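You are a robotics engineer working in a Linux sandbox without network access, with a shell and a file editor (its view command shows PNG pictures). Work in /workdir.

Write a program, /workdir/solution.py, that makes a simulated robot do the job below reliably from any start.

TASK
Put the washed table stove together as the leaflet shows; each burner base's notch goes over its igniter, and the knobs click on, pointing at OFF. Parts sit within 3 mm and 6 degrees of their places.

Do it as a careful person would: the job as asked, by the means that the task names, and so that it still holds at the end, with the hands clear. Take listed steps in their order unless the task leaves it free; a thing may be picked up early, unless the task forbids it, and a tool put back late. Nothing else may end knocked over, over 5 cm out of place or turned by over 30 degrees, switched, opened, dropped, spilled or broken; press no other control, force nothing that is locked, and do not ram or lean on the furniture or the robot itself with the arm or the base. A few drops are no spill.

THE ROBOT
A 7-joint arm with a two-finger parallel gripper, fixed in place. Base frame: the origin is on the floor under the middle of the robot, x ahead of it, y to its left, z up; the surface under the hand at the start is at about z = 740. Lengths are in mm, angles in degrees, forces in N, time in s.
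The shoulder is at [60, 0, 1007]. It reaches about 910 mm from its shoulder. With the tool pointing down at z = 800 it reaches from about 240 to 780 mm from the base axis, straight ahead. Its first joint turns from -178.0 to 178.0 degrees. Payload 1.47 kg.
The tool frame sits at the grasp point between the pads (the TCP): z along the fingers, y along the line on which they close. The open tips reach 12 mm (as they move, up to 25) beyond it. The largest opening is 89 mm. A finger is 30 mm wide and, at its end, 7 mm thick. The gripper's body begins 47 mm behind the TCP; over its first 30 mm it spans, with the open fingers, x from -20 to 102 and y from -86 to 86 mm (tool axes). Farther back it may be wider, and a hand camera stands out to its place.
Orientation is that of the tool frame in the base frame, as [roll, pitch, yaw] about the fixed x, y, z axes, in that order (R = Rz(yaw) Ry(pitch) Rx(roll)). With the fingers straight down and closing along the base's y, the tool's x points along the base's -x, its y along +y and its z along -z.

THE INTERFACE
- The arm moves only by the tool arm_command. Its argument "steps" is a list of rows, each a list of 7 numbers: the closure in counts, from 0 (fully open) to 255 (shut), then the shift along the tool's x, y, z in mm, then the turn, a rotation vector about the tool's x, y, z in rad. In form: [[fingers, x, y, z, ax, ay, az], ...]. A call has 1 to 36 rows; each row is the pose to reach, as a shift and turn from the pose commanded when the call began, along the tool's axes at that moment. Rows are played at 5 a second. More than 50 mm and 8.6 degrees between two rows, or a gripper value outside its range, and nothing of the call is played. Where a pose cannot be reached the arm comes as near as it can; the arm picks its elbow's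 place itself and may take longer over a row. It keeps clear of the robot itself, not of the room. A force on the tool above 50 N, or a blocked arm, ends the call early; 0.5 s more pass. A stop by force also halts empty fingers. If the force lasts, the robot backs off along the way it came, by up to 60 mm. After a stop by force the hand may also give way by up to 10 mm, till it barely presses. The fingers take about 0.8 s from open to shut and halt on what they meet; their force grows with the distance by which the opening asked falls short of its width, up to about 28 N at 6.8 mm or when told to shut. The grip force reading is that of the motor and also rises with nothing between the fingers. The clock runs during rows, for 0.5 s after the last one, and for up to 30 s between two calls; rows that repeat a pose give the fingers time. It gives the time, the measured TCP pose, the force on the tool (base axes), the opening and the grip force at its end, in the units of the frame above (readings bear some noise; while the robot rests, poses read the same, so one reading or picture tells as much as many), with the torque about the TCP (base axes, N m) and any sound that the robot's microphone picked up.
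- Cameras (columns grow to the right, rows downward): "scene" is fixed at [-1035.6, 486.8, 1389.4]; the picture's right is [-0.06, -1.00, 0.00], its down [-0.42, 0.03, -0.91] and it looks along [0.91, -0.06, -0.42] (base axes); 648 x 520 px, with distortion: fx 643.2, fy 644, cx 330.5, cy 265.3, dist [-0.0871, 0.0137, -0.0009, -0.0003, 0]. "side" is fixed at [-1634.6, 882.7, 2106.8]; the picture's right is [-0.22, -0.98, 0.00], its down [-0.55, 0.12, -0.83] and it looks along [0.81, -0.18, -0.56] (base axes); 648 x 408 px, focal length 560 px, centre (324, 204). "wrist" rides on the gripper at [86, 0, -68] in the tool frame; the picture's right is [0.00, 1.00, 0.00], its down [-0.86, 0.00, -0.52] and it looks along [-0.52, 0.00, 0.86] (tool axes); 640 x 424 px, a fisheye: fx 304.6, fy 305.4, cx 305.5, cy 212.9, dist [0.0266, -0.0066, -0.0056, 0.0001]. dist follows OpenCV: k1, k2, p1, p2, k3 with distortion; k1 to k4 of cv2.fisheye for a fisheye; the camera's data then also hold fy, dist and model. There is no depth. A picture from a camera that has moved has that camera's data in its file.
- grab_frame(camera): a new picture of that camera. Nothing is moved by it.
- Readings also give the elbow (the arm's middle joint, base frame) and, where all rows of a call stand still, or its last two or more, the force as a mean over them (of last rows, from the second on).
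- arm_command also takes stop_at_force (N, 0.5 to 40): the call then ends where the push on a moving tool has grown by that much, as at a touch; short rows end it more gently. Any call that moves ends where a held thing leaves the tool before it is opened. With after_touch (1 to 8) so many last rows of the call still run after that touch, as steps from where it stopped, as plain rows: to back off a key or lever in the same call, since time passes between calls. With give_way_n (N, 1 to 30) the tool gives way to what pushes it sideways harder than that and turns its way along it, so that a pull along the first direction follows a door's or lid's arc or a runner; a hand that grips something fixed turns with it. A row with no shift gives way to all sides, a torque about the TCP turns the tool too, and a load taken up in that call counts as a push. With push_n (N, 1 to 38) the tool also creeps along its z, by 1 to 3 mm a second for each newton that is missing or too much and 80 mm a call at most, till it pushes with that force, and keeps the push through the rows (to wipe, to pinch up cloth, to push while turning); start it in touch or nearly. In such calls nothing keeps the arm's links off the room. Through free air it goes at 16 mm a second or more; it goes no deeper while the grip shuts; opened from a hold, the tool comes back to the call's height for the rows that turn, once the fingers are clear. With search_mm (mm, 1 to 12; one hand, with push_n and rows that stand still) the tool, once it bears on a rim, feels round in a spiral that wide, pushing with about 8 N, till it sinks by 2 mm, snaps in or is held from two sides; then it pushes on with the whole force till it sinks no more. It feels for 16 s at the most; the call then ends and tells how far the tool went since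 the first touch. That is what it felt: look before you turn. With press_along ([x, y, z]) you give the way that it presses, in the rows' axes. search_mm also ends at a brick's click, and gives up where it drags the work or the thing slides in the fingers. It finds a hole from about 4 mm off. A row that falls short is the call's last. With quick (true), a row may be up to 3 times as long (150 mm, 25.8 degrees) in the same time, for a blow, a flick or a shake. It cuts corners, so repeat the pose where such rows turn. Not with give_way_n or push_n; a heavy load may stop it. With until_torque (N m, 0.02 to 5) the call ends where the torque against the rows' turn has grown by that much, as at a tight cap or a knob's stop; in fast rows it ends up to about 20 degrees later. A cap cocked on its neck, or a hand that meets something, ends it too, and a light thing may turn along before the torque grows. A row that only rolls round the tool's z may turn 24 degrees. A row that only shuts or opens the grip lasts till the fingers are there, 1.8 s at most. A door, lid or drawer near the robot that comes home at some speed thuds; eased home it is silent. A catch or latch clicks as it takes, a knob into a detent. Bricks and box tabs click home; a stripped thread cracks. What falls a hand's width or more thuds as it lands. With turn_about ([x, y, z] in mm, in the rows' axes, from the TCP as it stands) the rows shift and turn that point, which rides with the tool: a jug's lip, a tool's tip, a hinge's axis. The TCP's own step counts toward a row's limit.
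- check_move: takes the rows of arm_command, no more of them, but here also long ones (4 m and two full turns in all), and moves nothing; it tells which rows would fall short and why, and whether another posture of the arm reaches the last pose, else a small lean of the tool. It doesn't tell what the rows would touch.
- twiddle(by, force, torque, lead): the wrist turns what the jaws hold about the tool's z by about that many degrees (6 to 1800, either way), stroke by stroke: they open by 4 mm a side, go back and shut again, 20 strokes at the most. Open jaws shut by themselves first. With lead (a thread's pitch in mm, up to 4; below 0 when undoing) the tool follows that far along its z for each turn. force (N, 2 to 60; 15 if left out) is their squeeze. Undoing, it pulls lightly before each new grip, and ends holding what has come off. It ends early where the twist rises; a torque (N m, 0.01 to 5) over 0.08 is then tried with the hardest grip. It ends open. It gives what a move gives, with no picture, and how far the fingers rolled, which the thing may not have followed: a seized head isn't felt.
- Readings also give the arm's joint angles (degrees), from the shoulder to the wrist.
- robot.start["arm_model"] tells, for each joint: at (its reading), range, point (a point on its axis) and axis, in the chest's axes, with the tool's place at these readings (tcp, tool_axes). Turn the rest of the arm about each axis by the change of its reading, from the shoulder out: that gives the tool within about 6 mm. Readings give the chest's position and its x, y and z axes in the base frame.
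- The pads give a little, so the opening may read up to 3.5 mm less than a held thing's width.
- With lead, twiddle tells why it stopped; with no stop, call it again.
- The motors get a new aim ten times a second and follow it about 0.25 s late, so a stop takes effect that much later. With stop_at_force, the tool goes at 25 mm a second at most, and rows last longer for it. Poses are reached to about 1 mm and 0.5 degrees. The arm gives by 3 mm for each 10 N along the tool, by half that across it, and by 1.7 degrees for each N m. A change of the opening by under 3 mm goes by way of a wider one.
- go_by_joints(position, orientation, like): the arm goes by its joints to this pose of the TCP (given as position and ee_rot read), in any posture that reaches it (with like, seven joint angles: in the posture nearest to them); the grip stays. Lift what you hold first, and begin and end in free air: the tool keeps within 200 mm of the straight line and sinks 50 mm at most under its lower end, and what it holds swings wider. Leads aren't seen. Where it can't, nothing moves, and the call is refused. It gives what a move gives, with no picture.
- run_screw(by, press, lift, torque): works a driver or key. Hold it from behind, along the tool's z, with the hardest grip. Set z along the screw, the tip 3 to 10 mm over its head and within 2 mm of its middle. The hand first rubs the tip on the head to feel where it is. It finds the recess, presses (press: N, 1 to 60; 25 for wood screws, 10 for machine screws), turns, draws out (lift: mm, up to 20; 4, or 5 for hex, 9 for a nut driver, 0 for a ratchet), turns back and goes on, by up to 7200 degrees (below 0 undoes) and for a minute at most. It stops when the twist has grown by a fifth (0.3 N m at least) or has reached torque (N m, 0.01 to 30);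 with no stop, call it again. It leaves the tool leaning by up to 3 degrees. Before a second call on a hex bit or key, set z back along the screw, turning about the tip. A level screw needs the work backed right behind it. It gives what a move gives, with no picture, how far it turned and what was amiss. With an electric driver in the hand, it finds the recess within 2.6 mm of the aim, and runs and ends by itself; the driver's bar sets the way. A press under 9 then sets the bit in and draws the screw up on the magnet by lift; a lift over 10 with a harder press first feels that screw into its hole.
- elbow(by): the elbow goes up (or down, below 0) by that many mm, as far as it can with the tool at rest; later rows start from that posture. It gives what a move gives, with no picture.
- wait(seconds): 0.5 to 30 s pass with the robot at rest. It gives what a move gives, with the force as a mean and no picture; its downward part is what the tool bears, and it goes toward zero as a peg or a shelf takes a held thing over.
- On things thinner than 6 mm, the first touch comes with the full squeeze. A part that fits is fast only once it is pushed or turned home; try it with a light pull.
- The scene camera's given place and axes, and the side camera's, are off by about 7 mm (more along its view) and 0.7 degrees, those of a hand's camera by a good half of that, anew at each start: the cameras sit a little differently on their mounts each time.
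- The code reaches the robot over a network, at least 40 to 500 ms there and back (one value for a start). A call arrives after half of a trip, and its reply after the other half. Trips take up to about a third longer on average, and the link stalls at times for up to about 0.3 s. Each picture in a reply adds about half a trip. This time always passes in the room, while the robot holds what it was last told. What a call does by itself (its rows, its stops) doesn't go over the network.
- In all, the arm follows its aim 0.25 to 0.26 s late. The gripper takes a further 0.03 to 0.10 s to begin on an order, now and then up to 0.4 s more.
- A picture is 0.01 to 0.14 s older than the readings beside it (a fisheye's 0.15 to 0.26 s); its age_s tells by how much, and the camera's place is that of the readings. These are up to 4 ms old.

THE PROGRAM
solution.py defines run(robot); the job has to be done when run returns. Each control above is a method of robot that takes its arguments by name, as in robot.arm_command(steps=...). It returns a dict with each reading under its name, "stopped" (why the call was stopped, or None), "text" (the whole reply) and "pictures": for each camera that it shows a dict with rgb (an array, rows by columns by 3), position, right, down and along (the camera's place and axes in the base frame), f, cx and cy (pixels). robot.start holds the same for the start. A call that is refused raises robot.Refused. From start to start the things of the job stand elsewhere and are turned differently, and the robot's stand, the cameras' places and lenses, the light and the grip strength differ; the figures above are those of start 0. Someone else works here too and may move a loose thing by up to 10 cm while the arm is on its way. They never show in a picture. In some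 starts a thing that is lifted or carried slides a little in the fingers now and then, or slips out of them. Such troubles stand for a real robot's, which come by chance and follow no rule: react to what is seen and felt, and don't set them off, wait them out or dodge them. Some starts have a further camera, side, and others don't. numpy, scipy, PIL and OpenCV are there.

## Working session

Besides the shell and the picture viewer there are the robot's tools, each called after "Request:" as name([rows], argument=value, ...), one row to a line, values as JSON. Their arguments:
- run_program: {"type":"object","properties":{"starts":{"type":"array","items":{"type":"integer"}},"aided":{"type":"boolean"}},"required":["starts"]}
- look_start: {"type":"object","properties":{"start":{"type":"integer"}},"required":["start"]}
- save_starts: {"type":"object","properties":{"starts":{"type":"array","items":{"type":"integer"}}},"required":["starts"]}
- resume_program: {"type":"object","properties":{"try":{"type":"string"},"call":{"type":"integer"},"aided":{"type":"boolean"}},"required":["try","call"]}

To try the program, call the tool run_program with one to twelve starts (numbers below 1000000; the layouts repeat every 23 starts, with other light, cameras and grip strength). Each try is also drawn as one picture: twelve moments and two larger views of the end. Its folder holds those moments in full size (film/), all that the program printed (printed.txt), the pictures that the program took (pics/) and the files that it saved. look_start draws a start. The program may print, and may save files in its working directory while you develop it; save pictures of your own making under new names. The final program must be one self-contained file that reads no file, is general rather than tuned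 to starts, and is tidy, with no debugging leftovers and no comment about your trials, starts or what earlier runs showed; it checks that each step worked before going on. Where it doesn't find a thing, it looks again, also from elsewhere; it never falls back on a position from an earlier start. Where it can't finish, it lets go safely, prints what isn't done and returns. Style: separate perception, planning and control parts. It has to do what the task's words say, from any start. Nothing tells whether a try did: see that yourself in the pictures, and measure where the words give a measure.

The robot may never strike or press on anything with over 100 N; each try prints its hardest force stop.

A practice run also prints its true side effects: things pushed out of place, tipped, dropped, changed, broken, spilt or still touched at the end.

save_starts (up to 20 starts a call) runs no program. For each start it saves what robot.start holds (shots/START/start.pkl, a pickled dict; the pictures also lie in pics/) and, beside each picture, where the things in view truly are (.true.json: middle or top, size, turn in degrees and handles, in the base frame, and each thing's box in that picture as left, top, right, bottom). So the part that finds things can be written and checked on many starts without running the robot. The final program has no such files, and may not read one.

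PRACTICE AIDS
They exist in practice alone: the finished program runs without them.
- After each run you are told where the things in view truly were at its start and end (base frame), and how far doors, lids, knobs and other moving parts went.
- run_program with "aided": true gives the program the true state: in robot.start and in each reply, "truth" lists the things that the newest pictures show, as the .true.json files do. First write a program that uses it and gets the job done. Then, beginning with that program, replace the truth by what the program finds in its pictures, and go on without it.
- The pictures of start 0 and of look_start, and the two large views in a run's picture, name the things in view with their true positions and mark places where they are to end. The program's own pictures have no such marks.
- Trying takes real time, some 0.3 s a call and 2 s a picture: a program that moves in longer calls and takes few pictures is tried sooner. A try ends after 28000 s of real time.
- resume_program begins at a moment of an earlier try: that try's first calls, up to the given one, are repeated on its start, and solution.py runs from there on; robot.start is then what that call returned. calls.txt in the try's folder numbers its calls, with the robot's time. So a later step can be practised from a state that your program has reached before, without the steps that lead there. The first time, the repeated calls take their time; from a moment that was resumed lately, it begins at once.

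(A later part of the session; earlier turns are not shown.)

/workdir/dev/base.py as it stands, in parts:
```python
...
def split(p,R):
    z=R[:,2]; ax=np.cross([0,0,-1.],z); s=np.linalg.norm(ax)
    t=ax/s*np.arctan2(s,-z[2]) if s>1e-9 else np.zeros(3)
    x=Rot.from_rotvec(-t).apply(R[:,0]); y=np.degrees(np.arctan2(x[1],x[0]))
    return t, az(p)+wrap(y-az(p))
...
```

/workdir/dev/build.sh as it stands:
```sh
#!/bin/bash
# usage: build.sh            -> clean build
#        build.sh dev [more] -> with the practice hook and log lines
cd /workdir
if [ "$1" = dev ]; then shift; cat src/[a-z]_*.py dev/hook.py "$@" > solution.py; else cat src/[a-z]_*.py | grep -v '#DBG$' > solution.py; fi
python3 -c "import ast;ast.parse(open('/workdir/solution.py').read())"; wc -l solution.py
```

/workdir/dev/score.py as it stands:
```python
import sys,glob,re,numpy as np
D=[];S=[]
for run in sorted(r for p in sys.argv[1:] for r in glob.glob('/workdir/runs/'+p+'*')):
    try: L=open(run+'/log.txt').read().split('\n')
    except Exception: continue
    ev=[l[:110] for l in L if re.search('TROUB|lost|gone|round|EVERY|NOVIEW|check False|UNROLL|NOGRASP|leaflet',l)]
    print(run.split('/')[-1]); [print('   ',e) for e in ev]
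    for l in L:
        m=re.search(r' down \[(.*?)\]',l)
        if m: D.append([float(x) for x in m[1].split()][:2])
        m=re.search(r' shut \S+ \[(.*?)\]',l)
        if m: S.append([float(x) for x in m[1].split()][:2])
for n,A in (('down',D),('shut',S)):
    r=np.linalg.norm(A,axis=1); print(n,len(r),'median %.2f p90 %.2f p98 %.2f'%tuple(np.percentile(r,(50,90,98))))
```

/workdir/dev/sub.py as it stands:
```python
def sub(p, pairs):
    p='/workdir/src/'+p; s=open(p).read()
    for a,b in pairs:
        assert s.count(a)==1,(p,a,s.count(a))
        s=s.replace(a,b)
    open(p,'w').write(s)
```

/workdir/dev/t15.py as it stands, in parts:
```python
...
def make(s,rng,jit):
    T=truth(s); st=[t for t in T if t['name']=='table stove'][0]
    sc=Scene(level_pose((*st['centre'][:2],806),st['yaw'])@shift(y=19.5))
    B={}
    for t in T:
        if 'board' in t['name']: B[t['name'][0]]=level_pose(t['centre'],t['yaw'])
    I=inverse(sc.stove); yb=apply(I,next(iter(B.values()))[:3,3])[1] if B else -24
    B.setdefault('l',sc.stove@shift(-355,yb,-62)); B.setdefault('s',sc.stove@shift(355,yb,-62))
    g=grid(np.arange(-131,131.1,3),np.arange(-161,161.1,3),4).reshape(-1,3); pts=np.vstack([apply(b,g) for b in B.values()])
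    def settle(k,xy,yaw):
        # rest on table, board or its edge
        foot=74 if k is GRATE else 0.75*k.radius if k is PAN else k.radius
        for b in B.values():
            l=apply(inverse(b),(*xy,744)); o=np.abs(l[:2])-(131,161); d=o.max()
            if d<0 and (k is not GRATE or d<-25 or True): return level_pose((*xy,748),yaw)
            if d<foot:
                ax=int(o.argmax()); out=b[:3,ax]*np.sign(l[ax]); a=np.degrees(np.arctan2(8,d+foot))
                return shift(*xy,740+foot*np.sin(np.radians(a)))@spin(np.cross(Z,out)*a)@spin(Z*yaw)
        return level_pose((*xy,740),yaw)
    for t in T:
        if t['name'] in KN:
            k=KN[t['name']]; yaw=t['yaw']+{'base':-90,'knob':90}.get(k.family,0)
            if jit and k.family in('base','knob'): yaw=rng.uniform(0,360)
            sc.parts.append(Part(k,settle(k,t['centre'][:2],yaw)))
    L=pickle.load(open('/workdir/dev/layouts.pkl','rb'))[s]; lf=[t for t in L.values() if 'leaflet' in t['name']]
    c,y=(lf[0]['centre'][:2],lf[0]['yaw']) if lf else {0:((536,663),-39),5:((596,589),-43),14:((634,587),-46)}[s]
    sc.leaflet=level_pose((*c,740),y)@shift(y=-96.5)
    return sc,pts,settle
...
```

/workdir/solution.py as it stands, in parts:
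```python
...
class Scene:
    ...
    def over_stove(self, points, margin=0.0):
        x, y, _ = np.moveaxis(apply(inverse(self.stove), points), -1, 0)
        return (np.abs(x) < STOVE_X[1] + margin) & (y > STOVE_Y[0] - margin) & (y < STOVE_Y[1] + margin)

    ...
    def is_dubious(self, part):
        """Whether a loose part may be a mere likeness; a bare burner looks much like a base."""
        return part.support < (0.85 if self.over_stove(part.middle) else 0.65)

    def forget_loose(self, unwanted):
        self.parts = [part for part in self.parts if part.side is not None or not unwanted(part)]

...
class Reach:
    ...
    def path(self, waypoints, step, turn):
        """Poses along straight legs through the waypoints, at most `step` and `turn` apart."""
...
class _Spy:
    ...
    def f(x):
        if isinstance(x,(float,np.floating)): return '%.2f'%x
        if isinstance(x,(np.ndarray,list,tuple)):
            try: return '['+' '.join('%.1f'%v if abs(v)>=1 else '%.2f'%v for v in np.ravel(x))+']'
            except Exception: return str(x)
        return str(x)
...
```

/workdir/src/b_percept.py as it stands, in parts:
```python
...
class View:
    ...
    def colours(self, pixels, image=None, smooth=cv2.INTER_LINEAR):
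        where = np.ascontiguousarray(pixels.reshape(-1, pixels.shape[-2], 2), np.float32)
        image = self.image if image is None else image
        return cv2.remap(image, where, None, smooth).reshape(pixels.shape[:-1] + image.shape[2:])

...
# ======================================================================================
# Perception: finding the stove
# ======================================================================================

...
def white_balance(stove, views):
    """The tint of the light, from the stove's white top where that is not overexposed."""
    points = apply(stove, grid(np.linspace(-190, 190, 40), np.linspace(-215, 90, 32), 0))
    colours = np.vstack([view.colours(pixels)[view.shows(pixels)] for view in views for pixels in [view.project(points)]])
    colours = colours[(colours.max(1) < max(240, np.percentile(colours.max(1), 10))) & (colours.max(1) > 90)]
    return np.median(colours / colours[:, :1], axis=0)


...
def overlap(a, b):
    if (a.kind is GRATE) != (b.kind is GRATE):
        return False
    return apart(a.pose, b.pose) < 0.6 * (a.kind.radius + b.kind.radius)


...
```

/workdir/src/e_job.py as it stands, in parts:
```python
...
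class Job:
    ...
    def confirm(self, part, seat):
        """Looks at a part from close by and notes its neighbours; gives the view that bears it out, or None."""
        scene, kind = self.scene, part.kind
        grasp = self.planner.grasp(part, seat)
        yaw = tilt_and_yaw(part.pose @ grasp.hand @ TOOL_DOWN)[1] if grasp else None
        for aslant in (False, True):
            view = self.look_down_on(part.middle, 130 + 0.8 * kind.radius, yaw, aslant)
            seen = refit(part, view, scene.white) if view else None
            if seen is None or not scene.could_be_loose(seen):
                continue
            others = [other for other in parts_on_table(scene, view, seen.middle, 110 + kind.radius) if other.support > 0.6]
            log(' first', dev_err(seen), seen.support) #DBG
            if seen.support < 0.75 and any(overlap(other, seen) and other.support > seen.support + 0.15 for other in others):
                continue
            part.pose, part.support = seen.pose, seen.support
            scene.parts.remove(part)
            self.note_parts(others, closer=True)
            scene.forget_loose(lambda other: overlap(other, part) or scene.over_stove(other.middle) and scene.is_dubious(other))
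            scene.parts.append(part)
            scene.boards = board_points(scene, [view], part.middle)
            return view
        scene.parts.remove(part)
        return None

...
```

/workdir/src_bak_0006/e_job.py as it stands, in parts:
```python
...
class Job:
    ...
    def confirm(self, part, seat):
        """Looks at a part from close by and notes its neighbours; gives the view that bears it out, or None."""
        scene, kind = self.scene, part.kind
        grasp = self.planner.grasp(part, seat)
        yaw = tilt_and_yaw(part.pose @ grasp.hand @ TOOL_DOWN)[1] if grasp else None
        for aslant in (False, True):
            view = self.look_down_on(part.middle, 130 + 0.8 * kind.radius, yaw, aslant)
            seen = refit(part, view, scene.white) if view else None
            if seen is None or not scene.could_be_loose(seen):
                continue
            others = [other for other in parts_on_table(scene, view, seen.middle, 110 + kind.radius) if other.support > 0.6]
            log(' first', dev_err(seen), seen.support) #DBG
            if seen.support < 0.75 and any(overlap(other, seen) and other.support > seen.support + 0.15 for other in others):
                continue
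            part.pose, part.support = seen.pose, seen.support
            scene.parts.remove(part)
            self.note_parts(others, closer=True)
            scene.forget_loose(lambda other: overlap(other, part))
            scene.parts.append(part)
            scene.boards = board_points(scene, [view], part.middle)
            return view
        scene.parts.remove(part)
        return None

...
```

Request:
run_program(starts=[227,222,208,226,217,218,209,229], aided=true)

```text
start 227: the program ran to its end; ended at 579 s after 295 calls; force stops 0; side effects: none; picture: runs/030_start227/film.png
truly, at the start (base frame, mm): table stove middle [403.0, 360.0, 783.0], turned -45.0 degrees; drip pan middle [14.0, 553.0, 755.0], turned 49.0 degrees; large burner base middle [175.0, 521.0, 756.0], turned -146.0 degrees; large flame ring middle [245.0, 569.0, 754.0], turned -45.0 degrees; large burner cap middle [304.0, 628.0, 755.0], turned -45.0 degrees; wire grate middle [170.0, 694.0, 773.0], turned -45.0 degrees; drip pan middle [692.0, -40.0, 754.0], turned 156.0 degrees; small burner base middle [466.0, 61.0, 756.0], turned -103.0 degrees; small flame ring middle [535.0, -36.0, 754.0], turned -20.0 degrees; small burner cap middle [753.0, 338.0, 747.0], turned 175.0 degrees; wire grate middle [782.0, 181.0, 772.0], turned 138.0 degrees; gas knob middle [141.0, 388.0, 752.0], turned -156.0 degrees; gas knob middle [381.0, 120.0, 752.0], turned 54.0 degrees
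truly, at the end (base frame, mm): table stove middle [403.0, 360.0, 783.0], turned -45.0 degrees; drip pan middle [346.0, 443.0, 813.0], turned 19.0 degrees; large burner base middle [346.0, 442.0, 820.0], turned -45.0 degrees; large flame ring middle [346.0, 443.0, 829.0], turned -106.0 degrees; large burner cap middle [347.0, 443.0, 836.0], turned -60.0 degrees; wire grate middle [348.0, 443.0, 831.0], turned -45.0 degrees; drip pan middle [485.0, 303.0, 813.0], turned -159.0 degrees; small burner base middle [485.0, 305.0, 820.0], turned -48.0 degrees; small flame ring middle [485.0, 305.0, 829.0], turned 15.0 degrees; small burner cap middle [485.0, 305.0, 836.0], turned 114.0 degrees; wire grate middle [484.0, 305.0, 831.0], turned 135.0 degrees; gas knob middle [262.0, 358.0, 821.0], turned -45.0 degrees; gas knob middle [400.0, 219.0, 821.0], turned -45.0 degrees; table stove leaflet middle [593.0, 554.0, 873.0], turned -46.0 degrees; small burner board middle [630.0, 93.0, 744.0], turned -45.0 degrees; large burner board middle [148.0, 608.0, 744.0], turned -45.0 degrees
The stove is put together.

start 222: the program ran to its end; ended at 516 s after 287 calls; force stops 0; side effects: none; picture: runs/030_start222/film.png
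truly, at the start (base frame, mm): table stove middle [440.0, 20.0, 783.0], turned -90.0 degrees; drip pan middle [295.0, 473.0, 755.0], turned 106.0 degrees; large burner base middle [390.0, 279.0, 756.0], turned -115.0 degrees; large flame ring middle [475.0, 279.0, 754.0], turned -90.0 degrees; large burner cap middle [559.0, 279.0, 755.0], turned -90.0 degrees; wire grate middle [511.0, 420.0, 773.0], turned -90.0 degrees; drip pan middle [340.0, -478.0, 754.0], turned -164.0 degrees; small burner base middle [361.0, -356.0, 756.0], turned 4.0 degrees; small flame ring middle [475.0, -239.0, 754.0], turned -90.0 degrees; small burner cap middle [649.0, -291.0, 747.0], turned 49.0 degrees; wire grate middle [540.0, -462.0, 771.0], turned 14.0 degrees; gas knob middle [264.0, 253.0, 757.0], turned -74.0 degrees; gas knob middle [280.0, -221.0, 760.0], turned -37.0 degrees; small burner board middle [435.0, -335.0, 744.0], turned -90.0 degrees
truly, at the end (base frame, mm): table stove middle [439.0, 20.0, 783.0], turned -90.0 degrees; drip pan middle [457.0, 118.0, 813.0], turned 62.0 degrees; large burner base middle [458.0, 119.0, 820.0], turned -91.0 degrees; large flame ring middle [458.0, 118.0, 829.0], turned -154.0 degrees; large burner cap middle [458.0, 118.0, 836.0], turned -105.0 degrees; wire grate middle [458.0, 119.0, 831.0], turned -90.0 degrees; drip pan middle [457.0, -78.0, 813.0], turned -120.0 degrees; small burner base middle [457.0, -78.0, 820.0], turned -90.0 degrees; small flame ring middle [458.0, -78.0, 829.0], turned -45.0 degrees; small burner cap middle [458.0, -78.0, 836.0], turned 124.0 degrees; wire grate middle [458.0, -77.0, 831.0], turned 0.0 degrees; gas knob middle [338.0, 118.0, 821.0], turned -90.0 degrees; gas knob middle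 [338.0, -78.0, 821.0], turned -89.0 degrees; table stove leaflet middle [737.0, -17.0, 873.0], turned -97.0 degrees; large burner board middle [435.0, 375.0, 744.0], turned -90.0 degrees; small burner board middle [435.0, -335.0, 744.0], turned -90.0 degrees
The stove is put together.

start 208: the program ran to its end; ended at 558 s after 281 calls; force stops 0; side effects: none; picture: runs/030_start208/film.png
truly, at the start (base frame, mm): table stove middle [367.0, 396.0, 783.0], turned -45.0 degrees; drip pan middle [-10.0, 564.0, 755.0], turned 48.0 degrees; large burner base middle [146.0, 536.0, 756.0], turned -69.0 degrees; large flame ring middle [205.0, 597.0, 754.0], turned -44.0 degrees; large burner cap middle [264.0, 657.0, 755.0], turned -44.0 degrees; wire grate middle [130.0, 722.0, 773.0], turned -44.0 degrees; drip pan middle [551.0, 13.0, 755.0], turned -120.0 degrees; small burner base middle [512.0, 166.0, 756.0], turned -20.0 degrees; small flame ring middle [600.0, 276.0, 754.0], turned 97.0 degrees; small burner cap middle [726.0, 345.0, 747.0], turned 45.0 degrees; wire grate middle [787.0, 148.0, 771.0], turned -71.0 degrees; gas knob middle [73.0, 472.0, 760.0], turned 142.0 degrees; gas knob middle [291.0, 230.0, 752.0], turned -74.0 degrees; large burner board middle [109.0, 636.0, 744.0], turned -44.0 degrees
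truly, at the end (base frame, mm): table stove middle [367.0, 396.0, 783.0], turned -45.0 degrees; drip pan middle [311.0, 477.0, 813.0], turned 17.0 degrees; large burner base middle [311.0, 478.0, 820.0], turned -45.0 degrees; large flame ring middle [310.0, 479.0, 829.0], turned -75.0 degrees; large burner cap middle [311.0, 479.0, 836.0], turned -59.0 degrees; wire grate middle [310.0, 478.0, 831.0], turned -45.0 degrees; drip pan middle [450.0, 339.0, 813.0], turned -75.0 degrees; small burner base middle [449.0, 339.0, 820.0], turned -45.0 degrees; small flame ring middle [449.0, 339.0, 829.0], turned 157.0 degrees; small burner cap middle [450.0, 340.0, 836.0], turned 60.0 degrees; wire grate middle [450.0, 340.0, 831.0], turned -45.0 degrees; gas knob middle [226.0, 393.0, 821.0], turned -45.0 degrees; gas knob middle [365.0, 255.0, 821.0], turned -47.0 degrees; table stove leaflet middle [593.0, 609.0, 873.0], turned -32.0 degrees; large burner board middle [109.0, 636.0, 744.0], turned -44.0 degrees; small burner board middle [612.0, 129.0, 744.0], turned -45.0 degrees
The stove is put together.

start 226: the program ran to its end; ended at 510 s after 276 calls; force stops 0; side effects: none; picture: runs/030_start226/film.png
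truly, at the start (base frame, mm): table stove middle [297.0, 396.0, 783.0], turned -45.0 degrees; drip pan middle [-93.0, 650.0, 755.0], turned -4.0 degrees; large burner base middle [89.0, 557.0, 756.0], turned -70.0 degrees; large flame ring middle [149.0, 617.0, 754.0], turned -45.0 degrees; large burner cap middle [209.0, 677.0, 755.0], turned -45.0 degrees; wire grate middle [75.0, 742.0, 773.0], turned -45.0 degrees; drip pan middle [513.0, 18.0, 755.0], turned -77.0 degrees; small burner base middle [438.0, 185.0, 756.0], turned -156.0 degrees; small flame ring middle [642.0, 364.0, 746.0], turned 31.0 degrees; small burner cap middle [564.0, 297.0, 755.0], turned -45.0 degrees; wire grate middle [717.0, 178.0, 770.0], turned 10.0 degrees; gas knob middle [-16.0, 449.0, 752.0], turned -65.0 degrees; gas knob middle [393.0, 82.0, 760.0], turned 83.0 degrees; table stove leaflet middle [513.0, 614.0, 873.0], turned -40.0 degrees
truly, at the end (base frame, mm): table stove middle [297.0, 396.0, 783.0], turned -45.0 degrees; drip pan middle [240.0, 478.0, 813.0], turned -34.0 degrees; large burner base middle [240.0, 478.0, 820.0], turned -45.0 degrees; large flame ring middle [240.0, 479.0, 829.0], turned -95.0 degrees; large burner cap middle [241.0, 478.0, 836.0], turned -60.0 degrees; wire grate middle [241.0, 478.0, 831.0], turned -45.0 degrees; drip pan middle [379.0, 340.0, 813.0], turned -32.0 degrees; small burner base middle [379.0, 339.0, 820.0], turned -46.0 degrees; small flame ring middle [378.0, 339.0, 829.0], turned 136.0 degrees; small burner cap middle [378.0, 339.0, 836.0], turned -13.0 degrees; wire grate middle [379.0, 338.0, 831.0], turned 45.0 degrees; gas knob middle [156.0, 393.0, 821.0], turned -45.0 degrees; gas knob middle [294.0, 255.0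, 821.0], turned -43.0 degrees; table stove leaflet middle [513.0, 614.0, 873.0], turned -40.0 degrees; small burner board middle [544.0, 141.0, 744.0], turned -45.0 degrees; large burner board middle [53.0, 657.0, 744.0], turned -45.0 degrees
The stove is put together.

start 217: the program ran to its end; ended at 679 s after 287 calls; force stops 0; side effects: none; picture: runs/030_start217/film.png
truly, at the start (base frame, mm): table stove middle [539.0, 20.0, 783.0], turned -90.0 degrees; drip pan middle [397.0, 432.0, 755.0], turned 91.0 degrees; large burner base middle [450.0, 284.0, 756.0], turned 65.0 degrees; large flame ring middle [575.0, 279.0, 754.0], turned -90.0 degrees; large burner cap middle [659.0, 279.0, 755.0], turned -90.0 degrees; wire grate middle [611.0, 420.0, 773.0], turned -90.0 degrees; drip pan middle [410.0, -367.0, 755.0], turned -35.0 degrees; small burner base middle [482.0, -240.0, 756.0], turned -139.0 degrees; small flame ring middle [360.0, -107.0, 746.0], turned -89.0 degrees; small burner cap middle [763.0, -236.0, 747.0], turned -147.0 degrees; wire grate middle [645.0, -473.0, 771.0], turned -129.0 degrees; gas knob middle [359.0, 217.0, 752.0], turned -106.0 degrees; gas knob middle [380.0, -238.0, 760.0], turned -137.0 degrees; small burner board middle [535.0, -335.0, 744.0], turned -90.0 degrees
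truly, at the end (base frame, mm): table stove middle [540.0, 20.0, 783.0], turned -90.0 degrees; drip pan middle [558.0, 119.0, 813.0], turned 47.0 degrees; large burner base middle [558.0, 118.0, 820.0], turned -92.0 degrees; large flame ring middle [558.0, 118.0, 829.0], turned -154.0 degrees; large burner cap middle [558.0, 118.0, 836.0], turned -105.0 degrees; wire grate middle [559.0, 119.0, 831.0], turned -90.0 degrees; drip pan middle [559.0, -78.0, 813.0], turned 11.0 degrees; small burner base middle [558.0, -78.0, 820.0], turned -90.0 degrees; small flame ring middle [559.0, -78.0, 829.0], turned 76.0 degrees; small burner cap middle [560.0, -78.0, 836.0], turned -27.0 degrees; wire grate middle [559.0, -77.0, 831.0], turned -91.0 degrees; gas knob middle [438.0, 118.0, 821.0], turned -90.0 degrees; gas knob middle [438.0, -78.0, 821.0], turned -90.0 degrees; table stove leaflet middle [821.0, 26.0, 873.0], turned -87.0 degrees; large burner board middle [535.0, 375.0, 744.0], turned -90.0 degrees; small burner board middle [535.0, -335.0, 744.0], turned -90.0 degrees
The stove is put together.

start 218: the program ran to its end; ended at 547 s after 286 calls; force stops 0; side effects: none; picture: runs/030_start218/film.png
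truly, at the start (base frame, mm): table stove middle [332.0, 431.0, 783.0], turned -45.0 degrees; drip pan middle [-70.0, 627.0, 755.0], turned -154.0 degrees; large burner base middle [114.0, 579.0, 756.0], turned -70.0 degrees; large flame ring middle [174.0, 639.0, 754.0], turned -45.0 degrees; large burner cap middle [233.0, 699.0, 755.0], turned -45.0 degrees; wire grate middle [100.0, 764.0, 773.0], turned -45.0 degrees; drip pan middle [580.0, -4.0, 755.0], turned -19.0 degrees; small burner base middle [472.0, 164.0, 756.0], turned 152.0 degrees; small flame ring middle [295.0, 215.0, 746.0], turned 135.0 degrees; small burner cap middle [654.0, 395.0, 747.0], turned 129.0 degrees; wire grate middle [689.0, 211.0, 773.0], turned 15.0 degrees; gas knob middle [34.0, 472.0, 756.0], turned -41.0 degrees; gas knob middle [391.0, 124.0, 757.0], turned 19.0 degrees; small burner board middle [580.0, 177.0, 744.0], turned -45.0 degrees
truly, at the end (base frame, mm): table stove middle [332.0, 431.0, 783.0], turned -45.0 degrees; drip pan middle [276.0, 514.0, 813.0], turned 176.0 degrees; large burner base middle [276.0, 514.0, 820.0], turned -44.0 degrees; large flame ring middle [276.0, 514.0, 829.0], turned -90.0 degrees; large burner cap middle [276.0, 514.0, 836.0], turned -60.0 degrees; wire grate middle [275.0, 513.0, 831.0], turned -45.0 degrees; drip pan middle [415.0, 375.0, 813.0], turned 27.0 degrees; small burner base middle [414.0, 375.0, 820.0], turned -46.0 degrees; small flame ring middle [414.0, 375.0, 829.0], turned 165.0 degrees; small burner cap middle [414.0, 376.0, 836.0], turned -126.0 degrees; wire grate middle [415.0, 375.0, 831.0], turned 45.0 degrees; gas knob middle [191.0, 428.0, 821.0], turned -45.0 degrees; gas knob middle [330.0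, 290.0, 821.0], turned -46.0 degrees; table stove leaflet middle [523.0, 622.0, 873.0], turned -45.0 degrees; small burner board middle [580.0, 177.0, 744.0], turned -45.0 degrees; large burner board middle [78.0, 679.0, 744.0], turned -45.0 degrees
The stove is put together.

start 209: the program ran to its end; ended at 597 s after 281 calls; force stops 0; side effects: none; picture: runs/030_start209/film.png
truly, at the start (base frame, mm): table stove middle [283.0, 452.0, 783.0], turned -46.0 degrees; drip pan middle [-96.0, 660.0, 755.0], turned -178.0 degrees; large burner base middle [33.0, 594.0, 756.0], turned 21.0 degrees; large flame ring middle [139.0, 675.0, 754.0], turned -45.0 degrees; large burner cap middle [198.0, 734.0, 755.0], turned -45.0 degrees; wire grate middle [64.0, 800.0, 773.0], turned -45.0 degrees; drip pan middle [608.0, 88.0, 755.0], turned -10.0 degrees; small burner base middle [461.0, 255.0, 756.0], turned 108.0 degrees; small flame ring middle [619.0, 418.0, 746.0], turned 74.0 degrees; small burner cap middle [564.0, 368.0, 755.0], turned -45.0 degrees; wire grate middle [678.0, 281.0, 773.0], turned 143.0 degrees; gas knob middle [-34.0, 549.0, 757.0], turned 169.0 degrees; gas knob middle [408.0, 102.0, 757.0], turned 140.0 degrees; small burner board middle [544.0, 212.0, 744.0], turned -45.0 degrees; table stove leaflet middle [488.0, 657.0, 873.0], turned -45.0 degrees
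truly, at the end (base frame, mm): table stove middle [283.0, 452.0, 783.0], turned -46.0 degrees; drip pan middle [227.0, 536.0, 813.0], turned 152.0 degrees; large burner base middle [228.0, 536.0, 820.0], turned -48.0 degrees; large flame ring middle [228.0, 536.0, 829.0], turned -77.0 degrees; large burner cap middle [228.0, 535.0, 836.0], turned -46.0 degrees; wire grate middle [228.0, 535.0, 831.0], turned 43.0 degrees; drip pan middle [364.0, 394.0, 813.0], turned 34.0 degrees; small burner base middle [364.0, 394.0, 820.0], turned -46.0 degrees; small flame ring middle [365.0, 395.0, 829.0], turned -138.0 degrees; small burner cap middle [365.0, 395.0, 836.0], turned -31.0 degrees; wire grate middle [364.0, 395.0, 831.0], turned -136.0 degrees; gas knob middle [141.0, 453.0, 821.0], turned -46.0 degrees; gas knob middle [277.0, 311.0, 821.0], turned -46.0 degrees; table stove leaflet middle [488.0, 657.0, 873.0], turned -45.0 degrees; large burner board middle [43.0, 714.0, 744.0], turned -45.0 degrees; small burner board middle [544.0, 212.0, 744.0], turned -45.0 degrees
The stove is put together.

start 229: the program ran to its end; ended at 667 s after 302 calls; force stops 0; side effects: none; picture: runs/030_start229/film.png
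truly, at the start (base frame, mm): table stove middle [261.0, 431.0, 783.0], turned -45.0 degrees; drip pan middle [-155.0, 695.0, 755.0], turned 34.0 degrees; large burner base middle [5.0, 543.0, 756.0], turned -122.0 degrees; large flame ring middle [103.0, 639.0, 754.0], turned -45.0 degrees; large burner cap middle [163.0, 699.0, 755.0], turned -45.0 degrees; wire grate middle [29.0, 764.0, 773.0], turned -45.0 degrees; drip pan middle [470.0, 19.0, 755.0], turned -7.0 degrees; small burner base middle [376.0, 188.0, 756.0], turned 94.0 degrees; small flame ring middle [505.0, 301.0, 754.0], turned 179.0 degrees; small burner cap middle [575.0, 352.0, 751.0], turned -168.0 degrees; wire grate middle [657.0, 199.0, 772.0], turned -5.0 degrees; gas knob middle [-33.0, 472.0, 757.0], turned 59.0 degrees; gas knob middle [258.0, 174.0, 752.0], turned 11.0 degrees; small burner board middle [509.0, 177.0, 744.0], turned -45.0 degrees
truly, at the end (base frame, mm): table stove middle [261.0, 431.0, 783.0], turned -45.0 degrees; drip pan middle [206.0, 514.0, 813.0], turned 20.0 degrees; large burner base middle [205.0, 512.0, 820.0], turned -46.0 degrees; large flame ring middle [204.0, 513.0, 829.0], turned -81.0 degrees; large burner cap middle [204.0, 513.0, 836.0], turned -73.0 degrees; wire grate middle [205.0, 512.0, 831.0], turned -134.0 degrees; drip pan middle [345.0, 375.0, 813.0], turned 38.0 degrees; small burner base middle [344.0, 375.0, 820.0], turned -44.0 degrees; small flame ring middle [344.0, 376.0, 829.0], turned -120.0 degrees; small burner cap middle [344.0, 376.0, 836.0], turned -151.0 degrees; wire grate middle [343.0, 374.0, 831.0], turned 45.0 degrees; gas knob middle [120.0, 428.0, 821.0], turned -44.0 degrees; gas knob middle [259.0, 290.0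, 821.0], turned -44.0 degrees; table stove leaflet middle [463.0, 636.0, 873.0], turned -40.0 degrees; small burner board middle [509.0, 177.0, 744.0], turned -45.0 degrees; large burner board middle [7.0, 679.0, 744.0], turned -45.0 degrees
Trouble with the left large burner cap: the arm was stopped in row 3: the held thing left the tool; the commanded pose is now the measured one.
The stove is put together.
```

```bash
cd /workdir; python3 dev/score.py 030 | cut -c1-170; grep -h 'hover\|check' runs/030_start227/log.txt | sed -n 5,10p | cut -c1-200; grep -h -A12 '== small burner base' runs/030_start227/log.txt | cut -c1-200
```

```text
030_start208
    v11 leaflet 0.47 [27.3 201.2 -66.0] 12.75
    v80  NOGRASP gas knob [289.7 228.9 737.9] []
030_start209
    v11 leaflet 0.46 [-5.0 174.9 -66.0] 1.50
030_start217
    v11 leaflet 0.46 [-0.50 165.0 -66.0] 3.00
    v19  UNROLL [-50.5 23.8 -1.1 63.5 0.50 92.8 -0.30]
030_start218
    v11 leaflet 0.48 [-0.50 155.0 -66.0] 0.00
    v80  UNROLL [10.7 23.8 -0.30 63.6 0.10 92.8 -0.30]
030_start222
    v12 leaflet 0.53 [24.8 187.7 -66.0] -7.50
    v20  UNROLL [-63.5 23.2 -1.0 64.6 0.50 92.0 -0.20]
    v27  UNROLL [46.6 23.4 2.2 64.3 -0.70 92.2 0.30]
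030_start226
    v11 leaflet 0.52 [8.5 193.8 -66.0] 5.25
030_start227
    v11 leaflet 0.47 [-2.0 161.0 -66.0] -0.75
030_start229
    v11 leaflet 0.45 [7.0 171.5 -66.0] 4.50
    v52  TROUBLE the arm was stopped in row 3: the held thing left the tool; the commanded pose is now the measure
    v52  lost at [-258.5 100.8 -41.5] from [-258.9 100.7 -58.0]
    v53  round [('large burner cap', np.float64(1.0), 'err(-0.6 -0.6 1.4 y-0 t3.0/0)')]
down 97 median 0.71 p90 1.35 p98 1.74
shut 97 median 0.86 p90 1.60 p98 2.06
v29  hover rel(0.17 0.11 0.13 | -0.0 0.3 -0.0 s0.81 v0.80) 57.60
v31  check True [0.05 0.47 -0.82] 0.16 0.13 0.95 err(-0.6 0.5 -1.2 y0 t0.2/0)
v35  hover rel(-0.07 -0.24 -0.13 | 0.1 0.3 0.0 s0.75 v0.80) 45.40
v37  check True [-0.38 0.33 -0.33] 0.43 -0.71 0.74 err(-1.6 0.4 -0.7 y0 t0.4/0)
v41  hover rel(-0.02 0.00 0.40 | 0.2 0.4 0.0 s0.77 v0.84) 53.50
v43  check True [0.08 0.53 -0.03] 0.13 -0.00 0.96 err(-1.2 0.2 0.1 y0 t0.1/0)
v31 == small burner base 1 178.20 12
v31  known [([465.0, 61.0, 748.0], 0.97)]
v32  first err(-0.8 0.1 0.2 y-0 t0.3/0) 1.00
v33  second err(-0.7 0.0 0.6 y-0 t0.0/0) 0.96 1.00 z 7.98 cost 0.00 14 wind -31.60
v33  shut 45.40 [0.74 2.1 -0.45] [-0.03 -0.10 0.05]
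v34  closed rel(-0.37 2.24 -0.21 | 0.2 0.3 0.6 s0.91 v0.80)
v35  hover rel(-0.07 -0.24 -0.13 | 0.1 0.3 0.0 s0.75 v0.80) 45.40
v35  turned -2 0.57 0.43
v35  down [-0.52 0.15 13.2] [-0.50 0.20 -0.40] {}
v35  wiggled [-0.67 0.35 -0.07]
v35  centred [-0.73 -0.23 0.07]
v37  check True [-0.38 0.33 -0.33] 0.43 -0.71 0.74 err(-1.6 0.4 -0.7 y0 t0.4/0)
v37 == large flame ring 0 221.80 12
```

```bash
cd /workdir; python3 - <<'EOF'
import sys; sys.path.insert(0,'/workdir/dev')
from sub import sub
sub('b_percept.py',[("""    return np.median(colours / colours[:, :1], axis=0)
""","""    return np.median(colours / colours[:, :1], axis=0) if len(colours) else np.ones(3)
"""),
("""# Perception: finding the stove
""","""# Perception: finding the stove and the leaflet
""")])
sub('e_job.py',[("""            scene.forget_loose(lambda other: overlap(other, part) or scene.over_stove(other.middle) and scene.is_dubious(other))
""","""            scene.forget_loose(lambda other: overlap(other, part))
            scene.forget_loose(lambda other: scene.over_stove(other.middle) and scene.is_dubious(other))
""")])
EOF
cat > dev/lint.py <<'EOF'
import ast,re,collections,builtins
src=open('/workdir/solution.py').read(); t=ast.parse(src)
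names=collections.Counter(re.findall(r'[A-Za-z_][A-Za-z_0-9]*',src))
defs=set()
for n in ast.walk(t):
    if isinstance(n,(ast.FunctionDef,ast.ClassDef)): defs.add(n.name)
    if isinstance(n,ast.Name) and isinstance(n.ctx,ast.Store): defs.add(n.id)
    if isinstance(n,ast.Attribute) and isinstance(n.ctx,ast.Store): defs.add(n.attr)
    if isinstance(n,ast.alias): defs.add((n.asname or n.name))
print('once:',[d for d in defs if names[d]<2])
mod={}; exec(src,mod)
allstore=defs|{a.arg for f in ast.walk(t) if isinstance(f,(ast.FunctionDef,ast.Lambda)) for a in f.args.args+f.args.kwonlyargs+([f.args.vararg] if f.args.vararg else [])+([f.args.kwarg] if f.args.kwarg else [])}|{h.name for h in ast.walk(t) if isinstance(h,ast.ExceptHandler)}
print('undefined:',{n.id for n in ast.walk(t) if isinstance(n,ast.Name) and isinstance(n.ctx,ast.Load)}-allstore-set(dir(builtins))-set(mod))
print('long:',[i+1 for i,l in enumerate(src.split('\n')) if len(l)>125],'debug:',re.findall(r'DBG|\blog\(\'|dev_|truth|open\(',src))
EOF
dev/build.sh; python3 dev/lint.py; md5sum solution.py; cp solution.py dev/solution_v2.py
```

```text
2033 solution.py
once: ['run']
undefined: set()
long: [] debug: []
a92274d9e610d8e10e67143bb0f4fdfe  solution.py
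```

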